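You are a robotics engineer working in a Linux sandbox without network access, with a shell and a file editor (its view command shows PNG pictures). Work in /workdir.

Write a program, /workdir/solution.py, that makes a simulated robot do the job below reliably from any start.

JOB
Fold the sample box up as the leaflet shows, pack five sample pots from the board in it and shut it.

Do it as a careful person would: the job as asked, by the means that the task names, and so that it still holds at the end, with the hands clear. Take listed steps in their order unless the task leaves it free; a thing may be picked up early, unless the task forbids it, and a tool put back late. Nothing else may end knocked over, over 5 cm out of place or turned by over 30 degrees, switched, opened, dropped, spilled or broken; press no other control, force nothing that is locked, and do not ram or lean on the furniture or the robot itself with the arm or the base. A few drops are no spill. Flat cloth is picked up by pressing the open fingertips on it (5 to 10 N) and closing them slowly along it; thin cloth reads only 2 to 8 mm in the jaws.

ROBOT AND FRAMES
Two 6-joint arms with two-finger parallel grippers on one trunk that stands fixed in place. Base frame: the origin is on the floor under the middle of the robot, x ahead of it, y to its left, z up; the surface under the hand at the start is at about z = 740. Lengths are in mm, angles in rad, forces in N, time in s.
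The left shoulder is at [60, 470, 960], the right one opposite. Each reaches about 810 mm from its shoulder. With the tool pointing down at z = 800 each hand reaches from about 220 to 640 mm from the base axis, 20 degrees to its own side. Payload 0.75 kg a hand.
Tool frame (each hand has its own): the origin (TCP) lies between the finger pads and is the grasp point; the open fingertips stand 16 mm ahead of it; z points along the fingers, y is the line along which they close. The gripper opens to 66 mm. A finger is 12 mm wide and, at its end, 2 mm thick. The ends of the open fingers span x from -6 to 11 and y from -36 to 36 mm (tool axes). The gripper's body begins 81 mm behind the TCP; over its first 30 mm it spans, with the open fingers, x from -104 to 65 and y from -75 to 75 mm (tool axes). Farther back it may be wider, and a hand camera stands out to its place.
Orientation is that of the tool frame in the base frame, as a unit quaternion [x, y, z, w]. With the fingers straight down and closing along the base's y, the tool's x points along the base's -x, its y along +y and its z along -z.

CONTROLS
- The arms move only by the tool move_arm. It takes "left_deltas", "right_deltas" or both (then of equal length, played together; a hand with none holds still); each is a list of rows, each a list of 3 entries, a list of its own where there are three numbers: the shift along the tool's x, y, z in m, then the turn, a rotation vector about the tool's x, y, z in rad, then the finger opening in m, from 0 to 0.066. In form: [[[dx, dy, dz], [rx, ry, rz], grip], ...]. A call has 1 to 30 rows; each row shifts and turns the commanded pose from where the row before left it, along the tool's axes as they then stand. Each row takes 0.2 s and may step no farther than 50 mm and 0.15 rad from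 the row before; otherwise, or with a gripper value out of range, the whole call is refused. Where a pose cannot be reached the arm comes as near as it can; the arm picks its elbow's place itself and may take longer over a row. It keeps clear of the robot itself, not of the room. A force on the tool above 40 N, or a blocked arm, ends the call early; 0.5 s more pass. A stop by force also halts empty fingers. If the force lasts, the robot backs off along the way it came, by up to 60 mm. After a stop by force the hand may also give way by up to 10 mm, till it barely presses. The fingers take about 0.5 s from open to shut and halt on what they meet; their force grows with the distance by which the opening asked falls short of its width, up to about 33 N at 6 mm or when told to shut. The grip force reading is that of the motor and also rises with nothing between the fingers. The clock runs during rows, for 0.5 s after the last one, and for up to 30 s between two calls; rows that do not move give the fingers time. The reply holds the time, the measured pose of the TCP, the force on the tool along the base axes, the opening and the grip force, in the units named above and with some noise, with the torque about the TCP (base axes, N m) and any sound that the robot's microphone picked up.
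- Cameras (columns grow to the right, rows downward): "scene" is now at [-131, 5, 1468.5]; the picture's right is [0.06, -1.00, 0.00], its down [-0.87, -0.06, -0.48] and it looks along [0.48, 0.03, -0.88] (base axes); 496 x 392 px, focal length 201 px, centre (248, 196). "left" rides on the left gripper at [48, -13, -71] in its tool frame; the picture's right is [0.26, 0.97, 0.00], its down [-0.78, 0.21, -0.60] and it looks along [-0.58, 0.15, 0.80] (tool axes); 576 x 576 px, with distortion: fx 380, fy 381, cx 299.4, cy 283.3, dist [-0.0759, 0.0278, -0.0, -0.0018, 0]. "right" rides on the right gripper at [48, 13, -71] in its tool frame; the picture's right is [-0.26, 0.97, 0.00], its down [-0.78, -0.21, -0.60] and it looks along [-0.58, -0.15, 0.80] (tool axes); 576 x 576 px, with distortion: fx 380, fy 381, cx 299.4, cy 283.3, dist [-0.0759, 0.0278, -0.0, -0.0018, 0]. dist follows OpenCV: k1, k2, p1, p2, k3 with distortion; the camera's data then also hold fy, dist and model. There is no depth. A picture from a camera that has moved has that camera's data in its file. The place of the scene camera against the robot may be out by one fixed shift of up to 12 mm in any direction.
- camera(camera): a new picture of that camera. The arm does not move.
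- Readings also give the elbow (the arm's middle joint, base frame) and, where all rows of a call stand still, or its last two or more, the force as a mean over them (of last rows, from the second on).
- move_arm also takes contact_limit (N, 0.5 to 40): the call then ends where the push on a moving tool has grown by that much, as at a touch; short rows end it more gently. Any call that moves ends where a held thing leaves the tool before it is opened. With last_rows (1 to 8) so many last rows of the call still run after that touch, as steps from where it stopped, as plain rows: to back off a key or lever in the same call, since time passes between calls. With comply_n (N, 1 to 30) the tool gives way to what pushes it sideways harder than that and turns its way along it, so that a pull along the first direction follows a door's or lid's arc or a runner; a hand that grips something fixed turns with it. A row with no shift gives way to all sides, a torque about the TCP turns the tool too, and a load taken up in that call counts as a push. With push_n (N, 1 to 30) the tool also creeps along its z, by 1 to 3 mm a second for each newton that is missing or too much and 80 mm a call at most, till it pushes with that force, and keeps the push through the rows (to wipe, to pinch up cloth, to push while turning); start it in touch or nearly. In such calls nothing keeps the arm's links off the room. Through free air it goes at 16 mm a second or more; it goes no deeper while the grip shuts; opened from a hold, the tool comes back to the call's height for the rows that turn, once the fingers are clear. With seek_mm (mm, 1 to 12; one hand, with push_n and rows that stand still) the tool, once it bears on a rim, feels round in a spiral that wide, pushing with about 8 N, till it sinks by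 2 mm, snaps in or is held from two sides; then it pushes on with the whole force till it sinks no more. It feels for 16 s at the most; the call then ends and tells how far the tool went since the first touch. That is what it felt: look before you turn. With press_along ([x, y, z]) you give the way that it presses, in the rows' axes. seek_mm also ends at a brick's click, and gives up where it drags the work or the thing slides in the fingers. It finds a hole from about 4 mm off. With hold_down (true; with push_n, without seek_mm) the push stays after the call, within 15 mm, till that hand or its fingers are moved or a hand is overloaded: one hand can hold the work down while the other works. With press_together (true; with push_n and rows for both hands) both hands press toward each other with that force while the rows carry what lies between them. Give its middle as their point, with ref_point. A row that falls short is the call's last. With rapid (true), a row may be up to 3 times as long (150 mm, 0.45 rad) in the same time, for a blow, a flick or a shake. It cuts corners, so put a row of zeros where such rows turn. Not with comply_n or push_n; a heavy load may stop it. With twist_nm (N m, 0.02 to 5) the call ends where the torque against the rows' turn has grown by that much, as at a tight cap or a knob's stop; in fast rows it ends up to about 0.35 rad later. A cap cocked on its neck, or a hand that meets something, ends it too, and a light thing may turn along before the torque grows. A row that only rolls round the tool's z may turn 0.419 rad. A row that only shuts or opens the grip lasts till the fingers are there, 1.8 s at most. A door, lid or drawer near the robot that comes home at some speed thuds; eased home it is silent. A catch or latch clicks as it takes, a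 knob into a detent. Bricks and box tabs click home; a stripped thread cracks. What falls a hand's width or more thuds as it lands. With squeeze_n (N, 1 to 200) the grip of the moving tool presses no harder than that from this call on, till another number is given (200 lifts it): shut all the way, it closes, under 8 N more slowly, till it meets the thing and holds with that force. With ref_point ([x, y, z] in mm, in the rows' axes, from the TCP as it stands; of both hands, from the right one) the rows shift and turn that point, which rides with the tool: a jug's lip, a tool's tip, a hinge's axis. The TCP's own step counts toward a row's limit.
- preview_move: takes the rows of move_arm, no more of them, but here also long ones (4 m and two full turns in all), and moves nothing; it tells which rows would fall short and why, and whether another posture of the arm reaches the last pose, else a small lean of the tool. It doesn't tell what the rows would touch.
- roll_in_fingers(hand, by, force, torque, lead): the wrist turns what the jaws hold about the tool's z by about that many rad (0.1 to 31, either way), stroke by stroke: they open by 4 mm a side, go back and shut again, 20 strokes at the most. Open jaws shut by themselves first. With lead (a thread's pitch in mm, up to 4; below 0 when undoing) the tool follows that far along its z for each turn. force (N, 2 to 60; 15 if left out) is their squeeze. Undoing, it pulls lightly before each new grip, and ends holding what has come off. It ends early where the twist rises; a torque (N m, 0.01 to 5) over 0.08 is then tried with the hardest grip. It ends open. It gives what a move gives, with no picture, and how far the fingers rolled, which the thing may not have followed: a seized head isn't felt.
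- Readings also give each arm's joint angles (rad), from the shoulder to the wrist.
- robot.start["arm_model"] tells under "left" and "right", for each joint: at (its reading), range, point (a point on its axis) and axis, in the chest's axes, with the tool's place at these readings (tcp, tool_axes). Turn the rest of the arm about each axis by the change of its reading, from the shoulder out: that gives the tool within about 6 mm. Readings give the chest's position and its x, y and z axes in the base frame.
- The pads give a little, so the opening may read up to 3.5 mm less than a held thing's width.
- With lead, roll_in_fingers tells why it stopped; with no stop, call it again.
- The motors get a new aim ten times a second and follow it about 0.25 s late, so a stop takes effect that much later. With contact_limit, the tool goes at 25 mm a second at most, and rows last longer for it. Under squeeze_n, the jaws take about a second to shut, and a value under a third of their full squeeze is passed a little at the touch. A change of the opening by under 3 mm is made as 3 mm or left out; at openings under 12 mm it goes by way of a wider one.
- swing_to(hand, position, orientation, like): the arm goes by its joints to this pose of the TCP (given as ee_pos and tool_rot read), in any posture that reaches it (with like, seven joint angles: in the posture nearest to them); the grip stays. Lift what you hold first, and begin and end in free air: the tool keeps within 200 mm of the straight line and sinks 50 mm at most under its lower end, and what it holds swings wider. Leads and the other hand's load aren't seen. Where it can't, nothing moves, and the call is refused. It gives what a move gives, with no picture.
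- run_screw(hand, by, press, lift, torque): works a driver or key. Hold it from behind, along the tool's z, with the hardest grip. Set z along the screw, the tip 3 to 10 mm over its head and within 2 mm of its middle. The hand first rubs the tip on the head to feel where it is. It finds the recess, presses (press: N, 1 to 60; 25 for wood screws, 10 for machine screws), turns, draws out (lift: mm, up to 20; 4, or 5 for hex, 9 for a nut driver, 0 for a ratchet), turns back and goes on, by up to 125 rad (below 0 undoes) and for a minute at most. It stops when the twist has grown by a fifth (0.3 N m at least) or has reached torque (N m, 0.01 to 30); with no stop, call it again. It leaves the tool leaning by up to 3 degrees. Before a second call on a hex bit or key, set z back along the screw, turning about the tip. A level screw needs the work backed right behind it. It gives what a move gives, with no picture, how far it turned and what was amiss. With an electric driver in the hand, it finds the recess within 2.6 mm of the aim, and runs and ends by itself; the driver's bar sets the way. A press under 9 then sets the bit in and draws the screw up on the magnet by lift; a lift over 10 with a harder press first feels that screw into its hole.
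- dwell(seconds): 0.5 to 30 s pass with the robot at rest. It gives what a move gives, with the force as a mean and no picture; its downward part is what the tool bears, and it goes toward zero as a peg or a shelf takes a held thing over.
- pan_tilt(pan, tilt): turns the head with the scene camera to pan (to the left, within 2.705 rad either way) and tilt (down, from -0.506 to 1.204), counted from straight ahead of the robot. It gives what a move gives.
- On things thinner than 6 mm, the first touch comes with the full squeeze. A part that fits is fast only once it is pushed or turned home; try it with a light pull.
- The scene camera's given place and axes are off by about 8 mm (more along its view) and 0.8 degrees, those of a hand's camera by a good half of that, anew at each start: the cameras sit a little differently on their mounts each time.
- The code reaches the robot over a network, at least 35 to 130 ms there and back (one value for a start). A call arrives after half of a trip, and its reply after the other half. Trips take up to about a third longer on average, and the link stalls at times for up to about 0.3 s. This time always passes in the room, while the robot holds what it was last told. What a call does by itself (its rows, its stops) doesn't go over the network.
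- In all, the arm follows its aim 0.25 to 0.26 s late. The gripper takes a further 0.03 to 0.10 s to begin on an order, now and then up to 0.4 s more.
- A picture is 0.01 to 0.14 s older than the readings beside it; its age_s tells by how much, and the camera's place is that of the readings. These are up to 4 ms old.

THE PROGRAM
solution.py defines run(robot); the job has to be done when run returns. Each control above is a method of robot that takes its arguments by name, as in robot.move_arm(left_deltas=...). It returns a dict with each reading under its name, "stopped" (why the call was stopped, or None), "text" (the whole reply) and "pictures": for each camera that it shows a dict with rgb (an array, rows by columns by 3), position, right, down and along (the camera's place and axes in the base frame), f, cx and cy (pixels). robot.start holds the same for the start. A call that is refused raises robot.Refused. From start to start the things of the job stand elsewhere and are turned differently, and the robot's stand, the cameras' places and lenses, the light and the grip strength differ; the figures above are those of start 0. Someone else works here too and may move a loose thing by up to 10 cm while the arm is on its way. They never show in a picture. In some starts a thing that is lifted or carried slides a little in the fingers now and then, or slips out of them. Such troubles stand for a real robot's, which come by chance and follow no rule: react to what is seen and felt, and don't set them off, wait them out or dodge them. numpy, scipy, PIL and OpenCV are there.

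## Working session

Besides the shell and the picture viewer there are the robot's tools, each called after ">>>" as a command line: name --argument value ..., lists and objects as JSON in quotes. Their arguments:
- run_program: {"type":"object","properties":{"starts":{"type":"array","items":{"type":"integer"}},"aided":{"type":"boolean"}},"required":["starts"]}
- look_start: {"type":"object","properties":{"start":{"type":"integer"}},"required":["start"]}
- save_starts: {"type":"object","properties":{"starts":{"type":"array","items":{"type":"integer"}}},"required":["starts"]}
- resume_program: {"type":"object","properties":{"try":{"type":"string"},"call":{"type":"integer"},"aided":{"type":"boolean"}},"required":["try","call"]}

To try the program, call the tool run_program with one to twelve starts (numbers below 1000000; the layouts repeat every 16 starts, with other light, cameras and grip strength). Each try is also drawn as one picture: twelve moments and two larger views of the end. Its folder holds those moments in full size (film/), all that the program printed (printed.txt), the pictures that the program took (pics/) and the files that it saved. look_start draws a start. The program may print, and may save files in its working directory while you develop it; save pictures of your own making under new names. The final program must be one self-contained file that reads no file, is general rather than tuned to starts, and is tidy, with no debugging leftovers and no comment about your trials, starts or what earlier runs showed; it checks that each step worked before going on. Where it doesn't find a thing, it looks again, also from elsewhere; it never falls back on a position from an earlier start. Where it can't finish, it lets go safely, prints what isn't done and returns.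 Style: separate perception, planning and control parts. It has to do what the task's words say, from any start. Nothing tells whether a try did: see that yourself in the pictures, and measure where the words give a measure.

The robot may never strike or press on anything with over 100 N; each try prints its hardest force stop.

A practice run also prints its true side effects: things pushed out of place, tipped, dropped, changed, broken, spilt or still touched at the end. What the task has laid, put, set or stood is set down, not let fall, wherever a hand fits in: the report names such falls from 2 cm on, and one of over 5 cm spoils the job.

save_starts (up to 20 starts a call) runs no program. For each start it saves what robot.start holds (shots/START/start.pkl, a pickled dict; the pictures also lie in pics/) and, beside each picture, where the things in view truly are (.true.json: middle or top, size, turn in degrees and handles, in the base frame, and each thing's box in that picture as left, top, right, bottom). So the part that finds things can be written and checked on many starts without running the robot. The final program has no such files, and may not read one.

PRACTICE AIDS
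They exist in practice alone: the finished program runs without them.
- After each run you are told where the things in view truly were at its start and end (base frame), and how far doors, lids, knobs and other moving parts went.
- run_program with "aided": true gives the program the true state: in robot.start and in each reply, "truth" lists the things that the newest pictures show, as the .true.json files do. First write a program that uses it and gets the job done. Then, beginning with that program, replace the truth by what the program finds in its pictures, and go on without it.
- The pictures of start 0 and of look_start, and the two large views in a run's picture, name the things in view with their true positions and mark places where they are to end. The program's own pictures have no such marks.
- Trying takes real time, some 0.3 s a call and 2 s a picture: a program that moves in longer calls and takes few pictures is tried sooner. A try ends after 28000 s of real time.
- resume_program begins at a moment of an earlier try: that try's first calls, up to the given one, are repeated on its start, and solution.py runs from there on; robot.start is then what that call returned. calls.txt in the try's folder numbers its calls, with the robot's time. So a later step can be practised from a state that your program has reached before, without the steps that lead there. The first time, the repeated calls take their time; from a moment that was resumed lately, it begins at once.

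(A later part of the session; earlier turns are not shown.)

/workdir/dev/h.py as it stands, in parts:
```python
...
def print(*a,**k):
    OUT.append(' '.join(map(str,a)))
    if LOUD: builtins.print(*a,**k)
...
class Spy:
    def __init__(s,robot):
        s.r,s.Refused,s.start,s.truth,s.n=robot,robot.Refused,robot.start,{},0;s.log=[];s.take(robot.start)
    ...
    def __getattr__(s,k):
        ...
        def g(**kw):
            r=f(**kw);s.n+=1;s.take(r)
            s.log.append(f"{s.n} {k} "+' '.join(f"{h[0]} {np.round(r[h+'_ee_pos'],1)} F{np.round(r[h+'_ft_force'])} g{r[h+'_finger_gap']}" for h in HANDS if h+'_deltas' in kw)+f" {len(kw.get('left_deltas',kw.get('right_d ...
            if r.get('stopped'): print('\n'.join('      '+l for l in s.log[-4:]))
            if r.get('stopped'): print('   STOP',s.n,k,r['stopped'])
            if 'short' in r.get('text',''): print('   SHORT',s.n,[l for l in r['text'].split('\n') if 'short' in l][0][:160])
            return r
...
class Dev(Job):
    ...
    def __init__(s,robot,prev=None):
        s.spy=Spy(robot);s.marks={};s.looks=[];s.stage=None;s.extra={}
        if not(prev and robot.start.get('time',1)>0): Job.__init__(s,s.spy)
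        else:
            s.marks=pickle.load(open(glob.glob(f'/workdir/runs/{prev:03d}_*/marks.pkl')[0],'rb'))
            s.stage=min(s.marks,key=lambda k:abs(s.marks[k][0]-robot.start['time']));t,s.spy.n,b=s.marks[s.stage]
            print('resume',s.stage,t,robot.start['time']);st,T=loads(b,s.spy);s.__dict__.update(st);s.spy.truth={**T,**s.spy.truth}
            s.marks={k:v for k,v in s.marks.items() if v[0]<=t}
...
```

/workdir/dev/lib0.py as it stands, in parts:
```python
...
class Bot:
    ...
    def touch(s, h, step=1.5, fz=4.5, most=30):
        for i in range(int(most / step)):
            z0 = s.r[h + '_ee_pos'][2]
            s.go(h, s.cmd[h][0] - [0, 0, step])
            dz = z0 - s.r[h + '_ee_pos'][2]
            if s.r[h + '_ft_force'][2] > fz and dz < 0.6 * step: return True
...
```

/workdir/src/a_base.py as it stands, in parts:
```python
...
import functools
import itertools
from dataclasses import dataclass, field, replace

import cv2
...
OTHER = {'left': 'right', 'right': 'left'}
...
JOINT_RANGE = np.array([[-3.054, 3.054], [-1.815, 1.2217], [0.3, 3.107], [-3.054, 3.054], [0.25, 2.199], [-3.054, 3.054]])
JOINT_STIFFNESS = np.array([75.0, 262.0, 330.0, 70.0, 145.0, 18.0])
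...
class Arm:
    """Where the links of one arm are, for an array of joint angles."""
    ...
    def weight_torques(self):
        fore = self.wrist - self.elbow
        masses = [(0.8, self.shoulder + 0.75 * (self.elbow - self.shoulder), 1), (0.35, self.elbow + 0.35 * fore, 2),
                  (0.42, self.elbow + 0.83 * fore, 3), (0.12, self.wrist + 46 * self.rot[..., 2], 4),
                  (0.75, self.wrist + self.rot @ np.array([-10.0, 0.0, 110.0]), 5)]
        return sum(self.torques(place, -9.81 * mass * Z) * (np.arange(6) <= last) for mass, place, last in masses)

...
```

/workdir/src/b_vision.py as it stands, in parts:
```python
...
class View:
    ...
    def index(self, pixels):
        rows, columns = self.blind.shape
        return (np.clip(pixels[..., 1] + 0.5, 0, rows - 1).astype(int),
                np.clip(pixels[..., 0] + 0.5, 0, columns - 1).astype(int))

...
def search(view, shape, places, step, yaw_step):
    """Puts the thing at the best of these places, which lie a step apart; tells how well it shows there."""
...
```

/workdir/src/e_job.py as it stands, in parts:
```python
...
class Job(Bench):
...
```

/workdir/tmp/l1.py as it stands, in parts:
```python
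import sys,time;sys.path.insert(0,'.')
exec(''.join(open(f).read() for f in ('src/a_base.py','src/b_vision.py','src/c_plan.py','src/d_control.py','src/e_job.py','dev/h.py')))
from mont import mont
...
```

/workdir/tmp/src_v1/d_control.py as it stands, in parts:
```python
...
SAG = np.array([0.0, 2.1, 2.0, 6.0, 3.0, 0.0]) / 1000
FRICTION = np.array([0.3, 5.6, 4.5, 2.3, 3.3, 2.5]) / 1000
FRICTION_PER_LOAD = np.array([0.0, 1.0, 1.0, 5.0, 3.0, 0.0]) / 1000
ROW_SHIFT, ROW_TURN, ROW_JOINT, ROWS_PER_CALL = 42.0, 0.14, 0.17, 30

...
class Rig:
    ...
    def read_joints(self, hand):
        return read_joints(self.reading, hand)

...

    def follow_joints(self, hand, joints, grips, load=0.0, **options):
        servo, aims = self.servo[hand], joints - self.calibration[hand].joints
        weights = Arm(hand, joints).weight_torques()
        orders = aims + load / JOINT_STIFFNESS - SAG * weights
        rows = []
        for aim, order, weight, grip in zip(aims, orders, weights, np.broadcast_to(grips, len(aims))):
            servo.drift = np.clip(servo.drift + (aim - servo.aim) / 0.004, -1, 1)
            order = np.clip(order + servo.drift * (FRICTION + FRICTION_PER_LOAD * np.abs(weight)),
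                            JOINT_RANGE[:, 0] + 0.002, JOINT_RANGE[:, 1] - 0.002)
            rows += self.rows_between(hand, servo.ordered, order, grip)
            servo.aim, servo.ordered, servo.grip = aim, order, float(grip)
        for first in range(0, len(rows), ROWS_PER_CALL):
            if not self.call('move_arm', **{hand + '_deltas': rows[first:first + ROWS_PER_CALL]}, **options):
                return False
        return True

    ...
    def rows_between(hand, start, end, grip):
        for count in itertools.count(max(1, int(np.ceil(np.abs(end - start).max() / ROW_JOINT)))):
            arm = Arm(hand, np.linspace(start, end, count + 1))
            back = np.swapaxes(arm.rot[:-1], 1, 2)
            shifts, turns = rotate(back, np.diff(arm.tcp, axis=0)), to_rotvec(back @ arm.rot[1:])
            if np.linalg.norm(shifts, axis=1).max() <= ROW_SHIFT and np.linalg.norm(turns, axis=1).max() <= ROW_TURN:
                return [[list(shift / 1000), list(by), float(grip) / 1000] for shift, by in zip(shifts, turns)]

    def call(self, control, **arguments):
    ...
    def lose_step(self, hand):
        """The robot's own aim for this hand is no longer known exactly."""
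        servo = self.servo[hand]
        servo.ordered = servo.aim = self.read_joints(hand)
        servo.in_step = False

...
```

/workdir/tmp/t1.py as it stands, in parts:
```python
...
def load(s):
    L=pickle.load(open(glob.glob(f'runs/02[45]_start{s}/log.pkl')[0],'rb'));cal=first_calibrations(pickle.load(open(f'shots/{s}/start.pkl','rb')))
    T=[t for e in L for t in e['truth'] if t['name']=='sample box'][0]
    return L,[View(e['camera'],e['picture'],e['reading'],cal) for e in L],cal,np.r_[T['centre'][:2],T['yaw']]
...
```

```bash
cd /workdir; cat src/b_vision.py
```

```text
# ======================================================================================================================
# Perception: models of the things are laid over the pictures and moved until their edges match
# ======================================================================================================================

# How the logarithms of red, green and blue rise from the surroundings into a thing; UNKNOWN takes any change.
CARD_TONE, BOARD_TONE, WHITE_TONE, UNKNOWN = np.array([[-1.2, 3.4, -1.2], [-3, 6.3, -3], [0, 0, 0.8], [0, 0, 0]])
ANY_TONES = np.array([[0, 1, 0], [-1, 2, -1], [1.5, 0, -1.5]], np.float32)
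CLEAR_EDGE = 0.2
JOINT_DOUBT = np.radians([0.5, 1.2, 1.5, 2.0, 3.0, 2.0])
MOUNT_DOUBT = {'scene': (8, 8, 8, 0.8, 0.8, 0.8), 'left': (4, 4, 4, 0.3, 0.3, 0.3), 'right': (4, 4, 4, 0.3, 0.3, 0.3)}
POSE_DOUBT = (0.8, 0.8, 0.8, 0.2, 0.2, 0.2)


@dataclass
class Calibration:
    """Where a camera is said to sit on its hand, and how the arm and the camera differ from what is said."""
    seat: Frame = None
    joints: np.ndarray = field(default_factory=lambda: np.zeros(6))
    shift: np.ndarray = field(default_factory=lambda: np.zeros(3))
    mount: np.ndarray = field(default_factory=lambda: np.zeros(6))


def read_pose(reading, hand):
    return np.array(reading[hand + '_ee_pos'], float), Rotation.from_quat(reading[hand + '_tool_rot']).as_matrix()


def read_joints(reading, hand):
    return solve_arm(hand, *read_pose(reading, hand))


def read_gap(reading, hand):
    return float(np.clip(reading[hand + '_finger_gap'], 0, FULL_GAP))


def read_camera(picture):
    axes = Rotation.from_matrix(np.column_stack([picture['right'], picture['down'], picture['along']]))
    return Frame(np.array(picture['position'], float), axes.as_matrix())


def first_calibrations(start):
    seats = {hand: Frame(*read_pose(start, hand)).inverse() @ read_camera(start['pictures'][hand]) for hand in HANDS}
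    return {camera: Calibration(seats.get(camera)) for camera in ('scene',) + HANDS}


class View:
    """One picture and the place of the camera that took it."""

    def __init__(self, camera, picture, reading, calibrations):
        self.camera, self.calibrations = camera, calibrations
        self.tones = np.log(cv2.GaussianBlur(picture['rgb'].astype(np.float32), (0, 0), 0.8) + 10)
        self.focal = np.array([picture['f'], picture.get('fy', picture['f'])])
        self.centre = np.array([picture['cx'], picture['cy']])
        self.distortion = np.array(picture.get('dist', np.zeros(5)), float)
        self.joints = {hand: read_joints(reading, hand) for hand in HANDS}
        self.gaps = {hand: read_gap(reading, hand) for hand in HANDS}
        self.mounted = calibrations[camera].seat or read_camera(picture)
        if camera in HANDS:
            tool = read_camera(picture) @ self.mounted.inverse()
            self.joints[camera] = solve_arm(camera, tool.origin, tool.rot)
        self.nudge = np.zeros(6)
        self.blind = self.find_blind()

    def carrier(self):
        """The true frame of the hand that carries the camera."""
        if self.camera not in HANDS:
            return Frame.flat(0, 0, 0)
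        calibration = self.calibrations[self.camera]
        arm = Arm(self.camera, self.joints[self.camera] + calibration.joints)
        return Frame(arm.tcp + calibration.shift, arm.rot) @ Frame.of_step(self.nudge)

    def frame(self):
        return self.carrier() @ self.mounted @ Frame.of_step(self.calibrations[self.camera].mount)

    def project(self, points):
        """Pixels of points given in the camera's frame."""
        flat = points[..., :2] / np.maximum(points[..., 2:], 1)
        x, y = flat[..., 0], flat[..., 1]
        k1, k2, p1, p2, _ = self.distortion
        r2 = np.minimum(x * x + y * y, 2.5)
        skew = np.stack([2 * p1 * x * y + p2 * (r2 + 2 * x * x), p1 * (r2 + 2 * y * y) + 2 * p2 * x * y], -1)
        return (flat * (1 + k1 * r2 + k2 * r2 * r2)[..., None] + skew) * self.focal + self.centre

    def rays(self, pixels):
        matrix = np.array([[self.focal[0], 0, self.centre[0]], [0, self.focal[1], self.centre[1]], Z])
        flat = cv2.undistortPoints(np.asarray(pixels, float).reshape(-1, 1, 2), matrix, self.distortion)[:, 0]
        return unit(vectors(*flat.T, 1)) @ self.frame().rot.T

    def find_blind(self, cell=4):
        """The pixels in which the robot itself, or the rim of the picture, is in the way."""
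        rows, columns = self.tones.shape[:2]
        grid = np.stack(np.meshgrid(np.arange(cell / 2, columns, cell), np.arange(cell / 2, rows, cell)), -1)
        eye, rays = self.frame().origin, self.rays(grid)
        blind = PLINTH.hides(eye, eye + 1500 * rays, 6)
        for hand in HANDS:
            if hand == self.camera:
                centres, radii = self.carrier().out(hand_balls(self.gaps[hand])) - eye, HAND_BALLS[:, 3] + 3
                centres, radii = centres[BALL_SIDES != 0], radii[BALL_SIDES != 0]
            else:
                arm = Arm(hand, self.joints[hand] + self.calibrations[hand].joints)
                centres, radii = arm.balls(self.gaps[hand]) - eye, BALL_RADII + 8
            ahead = np.maximum(rays @ centres.T, 0)
            blind |= ((centres ** 2).sum(-1) - ahead ** 2 < radii ** 2).any(-1)
        blind = cv2.resize(blind.reshape(grid.shape[:2]).astype(np.uint8), (columns, rows), interpolation=0)
        return np.pad(blind[3:-3, 3:-3], 3, constant_values=1) > 0

    def index(self, pixels):
        rows, columns = self.blind.shape
        return (np.clip(pixels[..., 1] + 0.5, 0, rows - 1).astype(int),
                np.clip(pixels[..., 0] + 0.5, 0, columns - 1).astype(int))

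    def match(self, inner, outer, tone):
        """For each row of pairs of points in the camera's frame, how well the pairs lie across edges."""
        inner, outer = self.index(self.project(inner)), self.index(self.project(outer))
        strength = edge_strength(self.tones[inner] - self.tones[outer], tone) / CLEAR_EDGE
        return (np.clip(strength - 0.4, -0.4, 1) * ~(self.blind[inner] | self.blind[outer])).mean(-1)


def edge_strength(change, tone):
    strength = (change * tone).sum(-1)
    return strength if tone.any(-1).all() else np.where(tone.any(-1), strength, np.linalg.norm(change @ ANY_TONES.T, axis=-1))


@dataclass
class Edges:
    """Points on the edges of a thing, each with the way along and out of the edge, its tone and the part it is on."""
    points: np.ndarray
    along: np.ndarray
    outward: np.ndarray
    tone: np.ndarray
    part: np.ndarray

    @staticmethod
    def of_outline(corners, step, tone, part=0, closed=True):
        """For corners that run counterclockwise round a flat face."""
        corners = np.asarray(corners, float)
        ends = np.roll(corners, -1, axis=0)
        normal = unit(np.cross(corners - corners[0], ends - corners[0]).sum(0))
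        points, along = [], []
        for a, b in zip(corners, ends if closed else ends[:-1]):
            count = int(np.linalg.norm(b - a) / step + 0.3)
            points += [a + (b - a) * (i + 0.5) / count for i in range(count)]
            along += [unit(b - a)] * count
        return Edges(np.array(points), np.array(along), np.cross(along, normal), np.tile(tone, (len(points), 1)),
                     np.full(len(points), part))

    def __len__(self):
        return len(self.points)

    def __add__(self, other):
        return Edges(*(np.concatenate(pair) for pair in zip(vars(self).values(), vars(other).values())))

    def __getitem__(self, chosen):
        return Edges(*(part[chosen] for part in vars(self).values()))

    def placed(self, frames):
        origins, rots = np.array([f.origin for f in frames])[self.part], np.array([f.rot for f in frames])[self.part]
        return Edges(rotate(rots, self.points) + origins, rotate(rots, self.along), rotate(rots, self.outward),
                     self.tone, np.zeros_like(self.part))


class Shape:
    """A rigid thing on the table, with the numbers that place it: x, y and yaw."""

    def __init__(self, values, outline=None):
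        self.values, self.outline = np.array(values, float), outline

    def frames(self, view):
        return [on_table(self.values[:3])]

    def edges(self, view):
        return self.outline


def trace_blank():
    """The edges of all panels, and for each point on a crease the number of the panel that turns about it."""
    def rectangle(xs, ys):
        return vectors(np.take(sorted(xs), (0, 1, 1, 0)), np.take(sorted(ys), (0, 0, 1, 1)), CARD)

    names, traced, creases = list(PANELS), [], []
    for number, (name, panel) in enumerate(PANELS.items()):
        corners = vectors(*panel.outline.T, CARD)
        if cv2.contourArea(panel.outline.astype(np.float32), oriented=True) < 0:
            corners = corners[::-1]
        edges = Edges.of_outline(corners, 5, CARD_TONE, number)
        crease = np.zeros(len(edges), int)
        for other, neighbour in enumerate(PANELS.values()):
            beyond = (edges.points + 1.2 * edges.outward)[:, :2]
            meets = [cv2.pointPolygonTest(neighbour.outline.astype(np.float32), tuple(p), False) > 0 for p in beyond]
            if other != number:
                crease[meets] = max(number, other)
        if name == 'inner wall':
            on_tab = (np.abs(np.abs(edges.points[:, 0]) - np.mean(TAB_SPAN)) < np.ptp(TAB_SPAN) / 2)
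            edges.points[on_tab & (edges.outward[:, 1] < -0.9), 1] -= TAB_LENGTH
        traced.append(edges)
        creases.append(crease)
    for side in (-1, 1):
        slot = Edges.of_outline(rectangle(np.multiply(side, SLOT_SPAN), SLOT_ROW), 4, -CARD_TONE, names.index('base'))
        traced.append(slot)
        creases.append(np.zeros(len(slot), int))
    return sum(traced[1:], traced[0]), np.concatenate(creases)


BLANK_EDGES, BLANK_CREASES = trace_blank()


class BoxShape(Shape):
    """The box, with the angle of every panel after its place."""

    def __init__(self, box):
        super().__init__(np.r_[box.place, list(box.angles.values())])

    @property
    def box(self):
        return Box(*self.values[:3], dict(zip(list(PANELS)[1:], self.values[3:])))

    def frames(self, view):
        return list(self.box.panel_frames().values())

    def edges(self, view):
        frames, eye = self.frames(view), view.frame().origin
        angles = np.r_[90.0, self.values[3:]]
        edges = BLANK_EDGES[np.abs(angles[BLANK_CREASES]) > 30]
        creased = BLANK_CREASES[np.abs(angles[BLANK_CREASES]) > 30] > 0
        raised = np.array([frame.rot[2, 2] < 0.97 or frame.out(PANELS[name].frame.origin)[2] > TABLE_Z + 8
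                           for name, frame in zip(PANELS, frames)])[edges.part]
        edges.tone[raised | creased] = UNKNOWN
        edges.points[raised, 2] = CARD / 2
        placed = edges.placed(frames)
        near = placed.points + 5 * unit(eye - placed.points)
        hidden = [solid.hides(eye, near) & (edges.part != part) for part, solid in enumerate(self.box.solids().values())]
        return edges[~np.any(hidden, axis=0)]


class PotShape(Shape):
    """A pot, placed by x, y, an idle yaw and the height of its foot over the table."""

    def frames(self, view):
        return [Frame.flat(*self.values[:2], 0, TABLE_Z + self.values[3])]

    def edges(self, view):
        circle = np.linspace(0, 360, 36, endpoint=False)
        outward = vectors(cosd(circle), sind(circle), 0)
        rim = Edges(POT_RADIUS * outward + POT_HEIGHT * Z, np.cross(Z, outward), outward,
                    np.tile(WHITE_TONE, (len(circle), 1)), np.zeros(len(circle), int))
        rim.points[outward @ self.frames(view)[0].into(view.frame().origin) > POT_RADIUS, 2] -= POT_LID
        return rim


class Fingers(Shape):
    """The two open fingers of the hand that carries the camera."""

    def frames(self, view):
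        return [view.carrier()]

    def edges(self, view):
        lines = []
        for side in (-1, 1):
            inner, outer = vectors([-1.14, 9.12], side * (view.gaps[view.camera] / 2 - 0.18), TIP_AHEAD)
            corners = [inner + vectors(-10.2, 2.4 * side, -30), inner, outer, outer + vectors(5, 10.7 * side, -25)]
            lines.append(Edges.of_outline(corners, 1.6, UNKNOWN, closed=False))
        return lines[0] + lines[1]


class Sighting:
    """One thing in one view: where its edges should show, and where edges do show nearby."""

    def __init__(self, view, shape, screens=()):
        self.view, self.shape, self.screens = view, shape, screens

    def visible(self):
        edges = self.shape.edges(self.view)
        points, frame = edges.placed(self.shape.frames(self.view)).points, self.view.frame()
        local = frame.into(points)
        seen = local[:, 2] > 20
        if not isinstance(self.shape, Fingers):
            seen &= ~self.view.blind[self.view.index(self.view.project(local))]
        for solid in self.screens:
            seen &= ~solid.hides(frame.origin, points)
        return edges[seen]

    def pixels(self, offset=0.0):
        points = self.edges.placed(self.shape.frames(self.view)).points
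        return self.view.project(self.view.frame().into(points + offset))

    def measure(self, reach):
        self.edges = self.visible()
        placed, pixels = self.edges.placed(self.shape.frames(self.view)), self.pixels()
        self.normals = unit(self.pixels(placed.along) - pixels)[:, ::-1] * (1, -1)
        self.normals *= np.sign(((self.pixels(placed.outward) - pixels) * self.normals).sum(-1) + 1e-9)[:, None]
        self.found, self.weights = pixels, np.zeros(len(pixels))
        if not len(pixels):
            return
        steps = np.arange(-reach - 1.5, reach + 1.6, 0.5)
        line = (pixels[:, None] + steps[:, None] * self.normals[:, None]).astype(np.float32)
        tones = cv2.remap(self.view.tones, line, None, cv2.INTER_LINEAR, borderMode=cv2.BORDER_REPLICATE)
        strength, steps = edge_strength(tones[:, :-4] - tones[:, 4:], self.edges.tone[:, None]), steps[2:-2]
        best = np.argmax((strength * np.exp(-0.5 * (steps / reach) ** 2))[:, 1:-1], axis=1) + 1
        before, peak, after = (strength[np.arange(len(best)), best + k] for k in (-1, 0, 1))
        between = np.clip((before - after) / np.minimum(before + after - 2 * peak, -1e-6) / 2, -1, 1)
        self.found = pixels + (steps[best] + between / 2)[:, None] * self.normals
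        self.weights = np.clip(2 * peak / CLEAR_EDGE - 0.3, 0, 1)

    def misses(self):
        return ((self.found - self.pixels()) * self.normals).sum(-1)

    def agreement(self):
        """For each visible point of an edge, how far the picture bears it out."""
        self.measure(4)
        return self.weights * (np.abs(self.misses()) < 2.2)


def adjust(sightings, unknowns, reaches):
    """Changes the unknowns, given as (values, expected values, doubts), until the models' edges lie on the pictures'."""
    free = [(values, i, mean, doubt) for values, means, doubts in unknowns
            for i, (mean, doubt) in enumerate(zip(np.broadcast_to(means, len(values)).tolist(), doubts)) if doubt > 0]
    for reach in reaches:
        for sighting in sightings:
            sighting.measure(reach)
        misses, weights = np.concatenate([s.misses() for s in sightings]), np.concatenate([s.weights for s in sightings])
        slopes = np.zeros((len(misses), len(free)))
        for column, (values, i, _, doubt) in enumerate(free):
            values[i] += doubt / 100
            slopes[:, column] = 100 * (misses - np.concatenate([s.misses() for s in sightings]))
            values[i] -= doubt / 100
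        astray, step = np.array([(mean - values[i]) / doubt for values, i, mean, doubt in free]), np.zeros(len(free))
        for _ in range(8):
            trust = slopes.T * weights / (1 + ((misses - slopes @ step) / (reach / 4)) ** 2) / 4
            step = np.linalg.solve(trust @ slopes + np.eye(len(free)), trust @ misses + astray)
        for (values, i, _, doubt), change in zip(free, step):
            values[i] += change * doubt


def grid(*axes):
    return np.stack(np.meshgrid(*axes, indexing='ij'), -1).reshape(-1, len(axes))


def around(middle, reach, step):
    return middle + step * np.arange(-round(reach / step), round(reach / step) + 1)


def rate_places(view, shape, places, slack, count=110):
    """How well the picture shows the thing at each of many places (x, y, yaw), give or take the slack."""
    edges = shape.edges(view).placed(shape.frames(view))
    edges = edges[np.unique(np.linspace(0, len(edges) - 1, count).astype(int))]
    home, camera = on_table(shape.values[:3]), view.frame()
    pairs = [home.into(edges.points + way * slack * edges.outward) for way in (-1, 1)]
    ratings = []
    for some in np.array_split(places, len(places) // 2000 + 1):
        rots, origins = np.swapaxes(turn(2, some[:, 2]), 1, 2), vectors(some[:, :1], some[:, 1:2], TABLE_Z)
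        ratings.append(view.match(*(camera.into(points @ rots + origins) for points in pairs), edges.tone))
    return np.concatenate(ratings)


def search(view, shape, places, step, yaw_step):
    """Puts the thing at the best of these places, which lie a step apart; tells how well it shows there."""
    ratings = rate_places(view, shape, places, step)
    best = places[np.argsort(ratings)[-40:]]
    finer = (best[:, None] + grid(*[around(0, s / 2, s / 4) for s in (step, step, yaw_step)])).reshape(-1, 3)
    ratings = rate_places(view, shape, finer, max(step / 2, 3.0), 300)
    shape.values[:3] = finer[np.argmax(ratings)]
    return ratings.max()


def align(view, shape, reach):
    """Turns a hand's view by up to so many degrees, till the thing shows where it is held to be."""
    edges = Sighting(view, shape).visible().placed(shape.frames(view))
    camera, hand = view.frame(), view.carrier()
    turns = grid(around(0, reach, 0.8), around(0, reach, 0.8), around(0, reach, 2.0))
    rots = Rotation.from_rotvec(turns, degrees=True).as_matrix()
    slack = 0.014 * np.linalg.norm(edges.points - camera.origin, axis=1, keepdims=True)
    ratings = view.match(*(camera.into(edges.points + way * slack * edges.outward) @ rots for way in (-1, 1)), edges.tone)
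    rot = view.mounted.rot @ rots[np.argmax(ratings)] @ view.mounted.rot.T
    pivot = hand.into(camera.origin)
    view.nudge[:] = np.r_[pivot - rot @ pivot, np.degrees(to_rotvec(rot))]
    view.blind = view.find_blind()


def find_mount(view):
    """From the sight of its own fingers, finds where a hand's camera sits."""
    fingers, mount = Fingers([]), view.calibrations[view.camera].mount
    sighting = Sighting(view, fingers)
    mount[:] = 0
    sighting.measure(1)
    shifts = grid(around(0, 13, 1), around(0, 12, 1), around(0, 14, 2))
    pixels = view.project(view.mounted.into(sighting.edges.points) - shifts[:, None])
    tones = cv2.GaussianBlur(view.tones, (0, 0), 1.5)
    change = tones[view.index(pixels - 3 * sighting.normals)] - tones[view.index(pixels + 3 * sighting.normals)]
    mount[:3] = shifts[np.argmax(np.minimum(edge_strength(change, UNKNOWN), 0.4).mean(-1))]
    adjust([sighting], [(mount, 0, MOUNT_DOUBT[view.camera])], (8, 5, 3))
    return sighting.agreement().mean()


def calibrate(views, shape):
    """Finds the errors of the arms and cameras, together with the place of the box, from several views of it."""
    calibrations, sightings = views[0].calibrations, [Sighting(view, shape) for view in views]
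    unknowns = [(shape.values, shape.values, (30, 30, 10))]
    for camera in sorted({view.camera for view in views}):
        unknowns.append((calibrations[camera].mount, 0, MOUNT_DOUBT[camera]))
        if camera in HANDS:
            unknowns += [(calibrations[camera].joints, 0, JOINT_DOUBT), (calibrations[camera].shift, 0, (1.5, 1.5, 1.5))]
    for view in views:
        if view.camera in HANDS:
            sightings.append(Sighting(view, Fingers([])))
            unknowns.append((view.nudge, 0, POSE_DOUBT))
    adjust(sightings, unknowns, (5, 4, 3))
    return [s.agreement().mean() for s in sightings]


def find_blank(view):
    shape = BoxShape(Box(400, 0, 0))
    search(view, shape, grid(np.arange(190, 680, 14.0), np.arange(-480, 560, 14.0), np.arange(-180, 180, 6.0)), 14, 6)
    sighting = Sighting(view, shape)
    adjust([sighting], [(shape.values, shape.values, (30, 30, 10))], (3, 2))
    return shape if sighting.agreement().sum() > 130 else None


def find_pots(view, middle, reach, foot, least=0.45):
    """The pots that stand at this height near a place, the clearest first."""
    eye = view.frame().origin
    step = max(2.0, np.linalg.norm(eye - vectors(*middle, TABLE_Z)) / 250)
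    places = grid(around(middle[0], reach[0], step), around(middle[1], reach[1], step), [0.0])
    ratings = rate_places(view, PotShape([*middle, 0, foot]), places, 2 + step / 2)
    pots = []
    while ratings.max() > least and len(pots) < 2 * POT_COUNT:
        pot = PotShape([*places[np.argmax(ratings)], foot])
        adjust([Sighting(view, pot)], [(pot.values, pot.values, (5, 5))], (4, 3))
        ratings[np.linalg.norm(places[:, :2] - pot.values[:2], axis=1) < 1.7 * POT_RADIUS] = -1
        pots.append(vectors(*pot.values[:2], TABLE_Z + foot))
    return pots


def find_board(view, pots):
    middle = np.median(pots, axis=0)
    corners = vectors(*(np.array([(-1, -1), (1, -1), (1, 1), (-1, 1)]) * BOARD_HALF[:2]).T, 2 * BOARD_HALF[2])
    shape = Shape([*middle[:2], 0], Edges.of_outline(corners, 5, BOARD_TONE))
    places = grid(around(middle[0], 60, 6), around(middle[1], 60, 6), np.arange(0, 180, 3.0))
    inside = np.abs(rotate(turn(2, -places[:, 2:]), np.array(pots) - vectors(places[:, :1], places[:, 1:2], 0)))
    carried = (inside[..., :2] < np.array(BOARD_HALF[:2]) - POT_RADIUS / 2).all(-1).sum(-1)
    search(view, shape, places[carried == carried.max()], 6, 3)
    adjust([Sighting(view, shape, map(pot_solid, pots))], [(shape.values, shape.values, (4, 4, 2))], (2,))
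    return shape.values


def find_leaflet(view):
    """The place of the leaflet, which faces the robot, or None."""
    shape = Shape([600, 400, -90], Edges.of_outline(LEAFLET_SHEET, 8, WHITE_TONE))
    places = grid(np.arange(300, 950, 16.0), np.arange(-800, 800, 16.0), np.arange(-150, -29, 5.0))
    if search(view, shape, places, 16, 5) < 0.4:
        return None
    adjust([Sighting(view, shape)], [(shape.values, shape.values, (10, 10, 4))], (3, 2))
    return shape.values


def fit_box(views, box, screens, reaches=(12, 8, 5, 3)):
    """Fits a box that is nearly right to these views, and tells how well they bear it out, from 0 to 1."""
    shape = BoxShape(box)
    sightings = [Sighting(view, shape, screens) for view in views]
    doubts = [6, 6, 2] + [4 * (angle > 10) for angle in box.angles.values()]
    unknowns = [(shape.values, shape.values.copy(), doubts)] + [(view.nudge, 0, POSE_DOUBT) for view in views]
    adjust(sightings, unknowns, reaches)
    agreement = np.concatenate([s.agreement() for s in sightings])
    weights = 1 + np.concatenate([s.edges.tone.any(-1) for s in sightings])
    return shape.box, (weights * agreement).sum() / (weights.sum() + 20)


def find_box(view, box, screens, reach, sweep):
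    """Looks for the box, in the shape that it is held to have, within so many mm and degrees of its last place."""
    shape = BoxShape(box)
    step = np.linalg.norm(view.frame().origin - box.frame.origin) / 60
    yaw_step = step / 2.5
    search(view, shape, grid(around(box.x, reach, step), around(box.y, reach, step), around(box.yaw, sweep, yaw_step)), step, yaw_step)
    return fit_box([view], shape.box, screens, (6, 4, 3))
```

```bash
cd /workdir; cat runs/047_start7/out.txt | cut -c1-200; ls start0/pics
```

```text
== survey call 35 t 105 404,277,-96 
  plan left side left 20 0.0
   fit 38 l 0 0.90 [-6.4  2.7  0.4] 
   seat -2.0 | 404,277,-96 
   rock 52.8 46.1 40.5 | 404,278,-97 LS:41
   rock 49.6 43.5 37.8 | 405,277,-96 LS:59
   shut 2.2 | 404,271,-96 LS:57
   crease [-56.  -0.   3.] err [-7.   1.3  4.2] F [-2.  1. 19.] 23.4 | 406,277,-96 LS:141 LFE:-8 LBE:-8
   peak | 406,277,-96 LS:145 LFE:-19 LBE:-19
   fit 67 l 54 0.93 [-5.3  2.9  0.1] 
== left side call 67 t 184 405,274,-96 LS:85 LFE:-6 LBE:-6
  plan right side left 15 0.0
   fit 70 l 0 0.93 [-1.7  2.9 -0.3] 
   seat -1.5 | 405,274,-96 
   rock 56.0 45.4 40.5 | 405,274,-96 RS:40
   rock 45.1 43.2 37.8 | 406,279,-97 RS:58
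   shut 1.9 | 407,278,-96 
   crease [55.  0.  3.] err [ 7.5 -1.4  3.8] F [ 2. -2. 16.] 24.0 | 406,275,-96 RS:141 RFE:-8 RBE:-9
   peak | 406,275,-96 RS:143 RFE:-15 RBE:-16
   fit 100 l 54 0.85 [-4.3  3.2  0.1] 
== right side call 100 t 258 407,278,-96 RS:85 RFE:-2 RBE:-3
  plan right front ear left 20 0.0
   fit 103 l 0 0.77 [-2.2  3.1 -0.3] 
   swept 2.2 | 409,274,-99 RS:88 RFE:52
   back | 410,278,-99 RS:85 RFE:27
   swept 2.2 | 407,276,-99 RS:90 RFE:107
   back | 412,279,-98 RS:85 RFE:61
   swept 3.5 | 409,280,-99 RS:78 RFE:144
   back | 416,277,-98 RFE:85
   fit 119 l 54 0.86 [-4.9  3.   0.5] 
== right front ear call 119 t 312 416,277,-98 
  plan right back ear left 20 0.0
   fit 123 l 0 0.73 [-4.8  3.2  0.6] 
   swept 2.9 | 416,272,-98 RS:90 RBE:62
   back | 417,282,-99 RS:85 RBE:33
   swept 2.2 | 419,279,-99 RS:90 RBE:114
   back | 413,282,-101 RS:85 RBE:65
   swept 2.2 | 406,277,-95 RS:80 RBE:142
   back | 397,273,-95 RBE:84
   fit 139 l 54 0.88 [-4.5  2.5  0.8] 
== right back ear call 139 t 376 397,273,-95 
  plan left front ear left 20 0.0
   fit 142 l 0 0.73 [-3.7  1.9  0.8] 
   swept 2.2 | 397,279,-95 LS:90 LFE:56
   back | 399,271,-95 LS:85 LFE:29
   swept 2.6 | 397,274,-94 LS:87 LFE:105
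   back | 396,272,-95 LS:85 LFE:60
   swept 2.6 | 393,271,-94 LS:81 LFE:144
   back | 393,271,-95 LS:74 LFE:85
   fit 158 l 54 0.87 [-4.4  1.7  0.6] 
== left front ear call 158 t 432 393,271,-95 
  plan left back ear left 20 0.0
   fit 161 l 0 0.81 [-3.8  1.3  1.2] 
   swept 2.2 | 395,274,-95 LS:90 LBE:56
   back | 394,263,-94 LS:86 LBE:29
   swept 2.2 | 386,266,-95 LS:89 LBE:106
   back | 387,261,-94 LS:85 LBE:60
   swept 3.2 | 383,264,-95 LS:79 LBE:147
   back | 386,264,-93 LS:77 LBE:87
   fit 177 l 54 0.91 [-4.3  2.   0.5] 
== left back ear call 177 t 488 386,264,-93 
   station [ 456.7  341.  -167.5] | 386,264,-93 
   fit 180 l 0 0.76 [-4.9  1.3  0.9] 
   held 1.9 | 386,265,-93 
   fit 187 l 54 0.90 [-4.7  5.1  1.1] 
== before inner wall call 187 t 513 461,333,-168 
  plan inner wall left 8 4.0
   fit 190 l 0 0.82 [-5.7  4.7  0.9] RS:+3
   seat -2.0 | 461,333,-168 
   rock 55.0 36.8 36.7 | 460,335,-168 
   rock 47.4 44.8 36.7 | 461,336,-168 WT:3 IW:39
   rock 43.5 42.2 35.6 | 461,336,-168 IW:55
   rock 40.3 37.8 33.9 | 461,336,-168 IW:68
   shut 1.9 | 463,335,-167 WT:5 IW:53
   crease [  0. -84.   3.] err [ 0.9 -2.6  1.3] F [-2. -0. 15.] 17.9 | 461,335,-168 WT:12 IW:155
   peak | 461,335,-168 
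   fit 227 l 54 0.84 [-5.   5.2  0.2] IW:+4
== inner wall call 227 t 609 461,334,-167 WT:2 IW:92
   station [ 456.   339.2 -166.8] | 461,334,-167 
  plan front wall left 6 0.0
   fit 230 l 0 0.63 [-7.2  7.1 -0.3] IW:+8 LFE:+5
   seat -2.0 | 462,336,-167 
   rock 55.4 54.1 48.7 | 462,336,-167 FW:40 WT:4 IW:101
   rock 50.9 49.9 45.6 | 462,336,-167 FW:58 WT:2 IW:92
   stand [ -0. -80.  46.] err [-1.3 -0.6  2.7] F [ 3. -5.  5.] 65.9 | 464,336,-168 RFE:88 FW:84 IW:89 LFE:91
   rear [  0. -75.  50.] err [0.9 2.5 0.6] F [-3. -3.  2.] 65.9 | 464,336,-168 LFE:88
   roll [  0. -75.  50.] err [1.3 4.5 1.2] F [-2. -2.  2.] 54.1 | 464,336,-168 FW:87
   roll [  0. -75.  50.] err [ 2.3  2.2 -0.4] F [-1. -2. -2.] 42.6 | 464,336,-168 FW:84
   roll [  0. -75.  49.] err [ 1.7  0.1 -1.6] F [ 0. -2. -1.] 39.7 | 464,336,-168 IW:93
   roll [  0. -75.  48.] err [1.2 0.2 0.3] F [ 5. -1.  5.] 37.1 | 464,336,-168 FW:86 IW:98 LS:80 LFE:91
   roll [  0. -75.  47.] err [ 0.9  1.8 -1.7] F [ 3. -0.  4.] 34.2 | 464,336,-168 RS:82 FW:88 IW:112 LS:82 LFE:89
      255 move_arm l [447.1 399.9 807.9] F[-1.  2. -1.] g39.7 4
      256 move_arm l [448.2 396.7 806.2] F[-5. -0.  5.] g37.1 3
      257 move_arm l [449.2 392.5 800.1] F[-3. -0.  4.] g34.2 3
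      258 move_arm l [448.9 393.2 792.5] F[-1.  0.  5.] g28.8 3
   STOP 258 move_arm stopped in row 3 (left hand): the held thing left the tool; the commanded pose is now the measured one
Traceback (most recent call last):
  File "solution.py", line 1778, in fold_front
    self.trace('roll', hand, strokes['roll'].turned(bias), 8, squeeze_n=200)
    ~~~~~~~~~~^^^^^^^^^^^^^^^^^^^^^^^^^^^^^^^^^^^^^^^^^^^^^^^^^^^^^^^^^^^^^^
  File "solution.py", line 1901, in trace
    part=stroke[rows];s.rig.move(hand,part,**kw);F=s.world.box.frame
                      ~~~~~~~~~~^^^^^^^^^^^^^^^^
  File "solution.py", line 1578, in move
    raise Trouble(f'the {hand} hand was stopped: {self.reading["stopped"]}')
<run_path>.Trouble: the left hand was stopped: stopped in row 3 (left hand): the held thing left the tool; the commanded pose is now the measured one

000_left.json
000_left.png
000_right.json
000_right.png
000_scene.json
000_scene.png
```

View /workdir/start0/pics/000_scene.png

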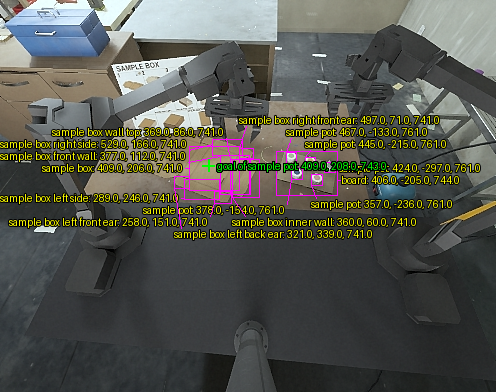

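```bash
cd /workdir; ls runs/047_start7 runs/047_start7/film | head -40; ls tmp | head -80; cat start0/pics/000_scene.json | head -c 600; ls shots
```

```text
runs/047_start7:
calls.txt
film
film.png
log.txt
looks.pkl
marks.pkl
out.txt
pics
printed.txt
solution.py

runs/047_start7/film:
00_0s.png
01_38s.png
02_71s.png
03_105s.png
04_139s.png
05_179s.png
06_227s.png
07_287s.png
08_358s.png
09_452s.png
10_566s.png
11_679s.png
S.py
a.png
b.png
fit004.pkl
fit011.pkl
fit4.pkl
l0.png
l1.py
lf.py
lf2.py
o1
o2
p1.py
p2.py
p3.py
p4.py
pl.py
plot.py
pv.py
q.py
s0.png
scenes0.png
scenes1.png
src_v1
t0.py
t1.py
t2.py
top.py
why.py
{"position": [-131.0, 5.0, 1468.5], "right": [0.0646, -0.9979, 0.0], "down": [-0.8745, -0.0566, -0.4818], "along": [0.4808, 0.0311, -0.8763], "f": 201.0, "cx": 248.0, "cy": 196.0, "age_s": 0.045}0
1
10
11
12
13
14
15
2
3
4
5
6
7
8
9
```

```bash
cd /workdir; cp -r src tmp/src_v2; python - <<'E'
import re
p='src/d_control.py';s=open(p).read()
old=s[s.index("    def follow_joints("):s.index("    @staticmethod\n    def rows_between")]
new='''    def follow_joints(self, hand, joints, grips, load=0.0, carrying=False, **options):
        """Unless a thing is being carried, it is no reason to stop that the fingers lose touch."""
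        servo, other = self.servo[hand], self.servo[OTHER[hand]]
        orders, grips = self.orders_for(hand, joints, load), np.broadcast_to(grips, len(joints))
        done, pauses = 0, 0
        while done < len(orders):
            rows, served, kept = [], [], other.ordered
            for number in range(done, len(orders)):
                more = self.rows_between(hand, servo.ordered, orders[number], grips[number])
                if len(rows) + len(more) > ROWS_PER_CALL and rows:
                    break
                rows, served = rows + more, served + [number] * len(more)
                servo.ordered, servo.grip = orders[number], float(grips[number])
            done = served[-1] + 1
            if not self.call('move_arm', **{hand + '_deltas': rows}, **options):
                row, pauses = re.search(r'row (\\d+).*left the tool', self.reading['stopped']), pauses + 1
                if carrying or not row or pauses > MOST_PAUSES:
                    return False
                self.restore(OTHER[hand], kept)
                done = min(served[int(row[1]) - 1] + 1, len(orders) - 1)
        return True

    def orders_for(self, hand, joints, load):
        servo, aims = self.servo[hand], joints - self.calibration[hand].joints
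        weights = Arm(hand, joints).weight_torques()
        orders = aims + load / JOINT_STIFFNESS - SAG * weights
        for aim, order, weight in zip(aims, orders, weights):
            servo.drift, servo.aim = np.clip(servo.drift + (aim - servo.aim) / 0.004, -1, 1), aim
            order += servo.drift * (FRICTION + FRICTION_PER_LOAD * np.abs(weight))
        return np.clip(orders, JOINT_RANGE[:, 0] + 0.002, JOINT_RANGE[:, 1] - 0.002)

    def restore(self, hand, order):
        """Gives a hand back the order that a stop has taken from it."""
        servo = self.servo[hand]
        rows, servo.ordered = self.rows_between(hand, servo.ordered, order, servo.grip), order
        self.call('move_arm', **{hand + '_deltas': rows})

'''
s=s.replace(old,new)
s=s.replace("ROW_SHIFT, ROW_TURN, ROW_JOINT, ROWS_PER_CALL = 42.0, 0.14, 0.17, 30","ROW_SHIFT, ROW_TURN, ROW_JOINT, ROWS_PER_CALL, MOST_PAUSES = 42.0, 0.14, 0.17, 30, 8")
s=s.replace("servo.ordered = servo.aim = self.read_joints(hand)\n        servo.in_step = False","servo.ordered, servo.in_step = self.read_joints(hand), False")
open(p,'w').write(s)
p='src/a_base.py';s=open(p).read()
s=s.replace("import itertools\n","import itertools\nimport re\n");open(p,'w').write(s)
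p='dev/h.py';s=open(p).read()
old=s[s.index("        if not(prev and"):s.index("            s.stage=min(")]
new='''        if not robot.start.get('time',1)>0: Job.__init__(s,s.spy)
        else:
            for f in sorted(glob.glob('/workdir/runs/*/marks.pkl'))[::-1]:
                s.marks=pickle.load(open(f,'rb'))
                if any(abs(v[0]-robot.start['time'])<.06 for v in s.marks.values()): print(f);break
'''
s=s.replace(old,new)
s=s.replace("if r.get('stopped'): print('\\n'.join('      '+l for l in s.log[-4:]))","if r.get('stopped') and 'left the tool' not in r['stopped']: print('\\n'.join('      '+l for l in s.log[-3:]))")
s=s.replace("print('   STOP',s.n,k,r['stopped'])","print('   STOP',s.n,k,r['stopped'][:90])")
open(p,'w').write(s)
E
grep -h "==" runs/047_start9/out.txt; sed -n 1,3p runs/047_start7/calls.txt | cut -c1-200; python - <<'E'
import pickle
print({k:v[:2] for k,v in pickle.load(open('/workdir/runs/047_start7/marks.pkl','rb')).items()})
E
```

```text
== survey call 35 t 117 344,172,-68 
== before left side call 46 t 146 367,166,-68 
== left side call 77 t 220 369,165,-69 LS:87 LFE:-10 LBE:-10
== before right side call 87 t 243 458,240,-99 
== right side call 124 t 333 457,243,-100 RS:85 RFE:-3 RBE:-3
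== right front ear call 143 t 387 459,242,-105 
== right back ear call 163 t 451 448,241,-106 
== left front ear call 182 t 506 450,239,-106 
== left back ear call 201 t 561 446,232,-105 
== before inner wall call 211 t 584 533,243,-145 
== inner wall call 247 t 672 531,245,-145 WT:5 IW:92
== before front wall call 258 t 704 452,364,165 
1 0.8 s swing_to
2 4.0 s move_arm
3 4.7 s swing_to
{'survey': (105.2, 35), 'left side': (183.5, 67), 'right side': (258.1, 100), 'right front ear': (311.9, 119), 'right back ear': (376.2, 139), 'left front ear': (432.4, 158), 'left back ear': (487.9, 177), 'before inner wall': (513.0, 187), 'inner wall': (609.1, 227)}
```

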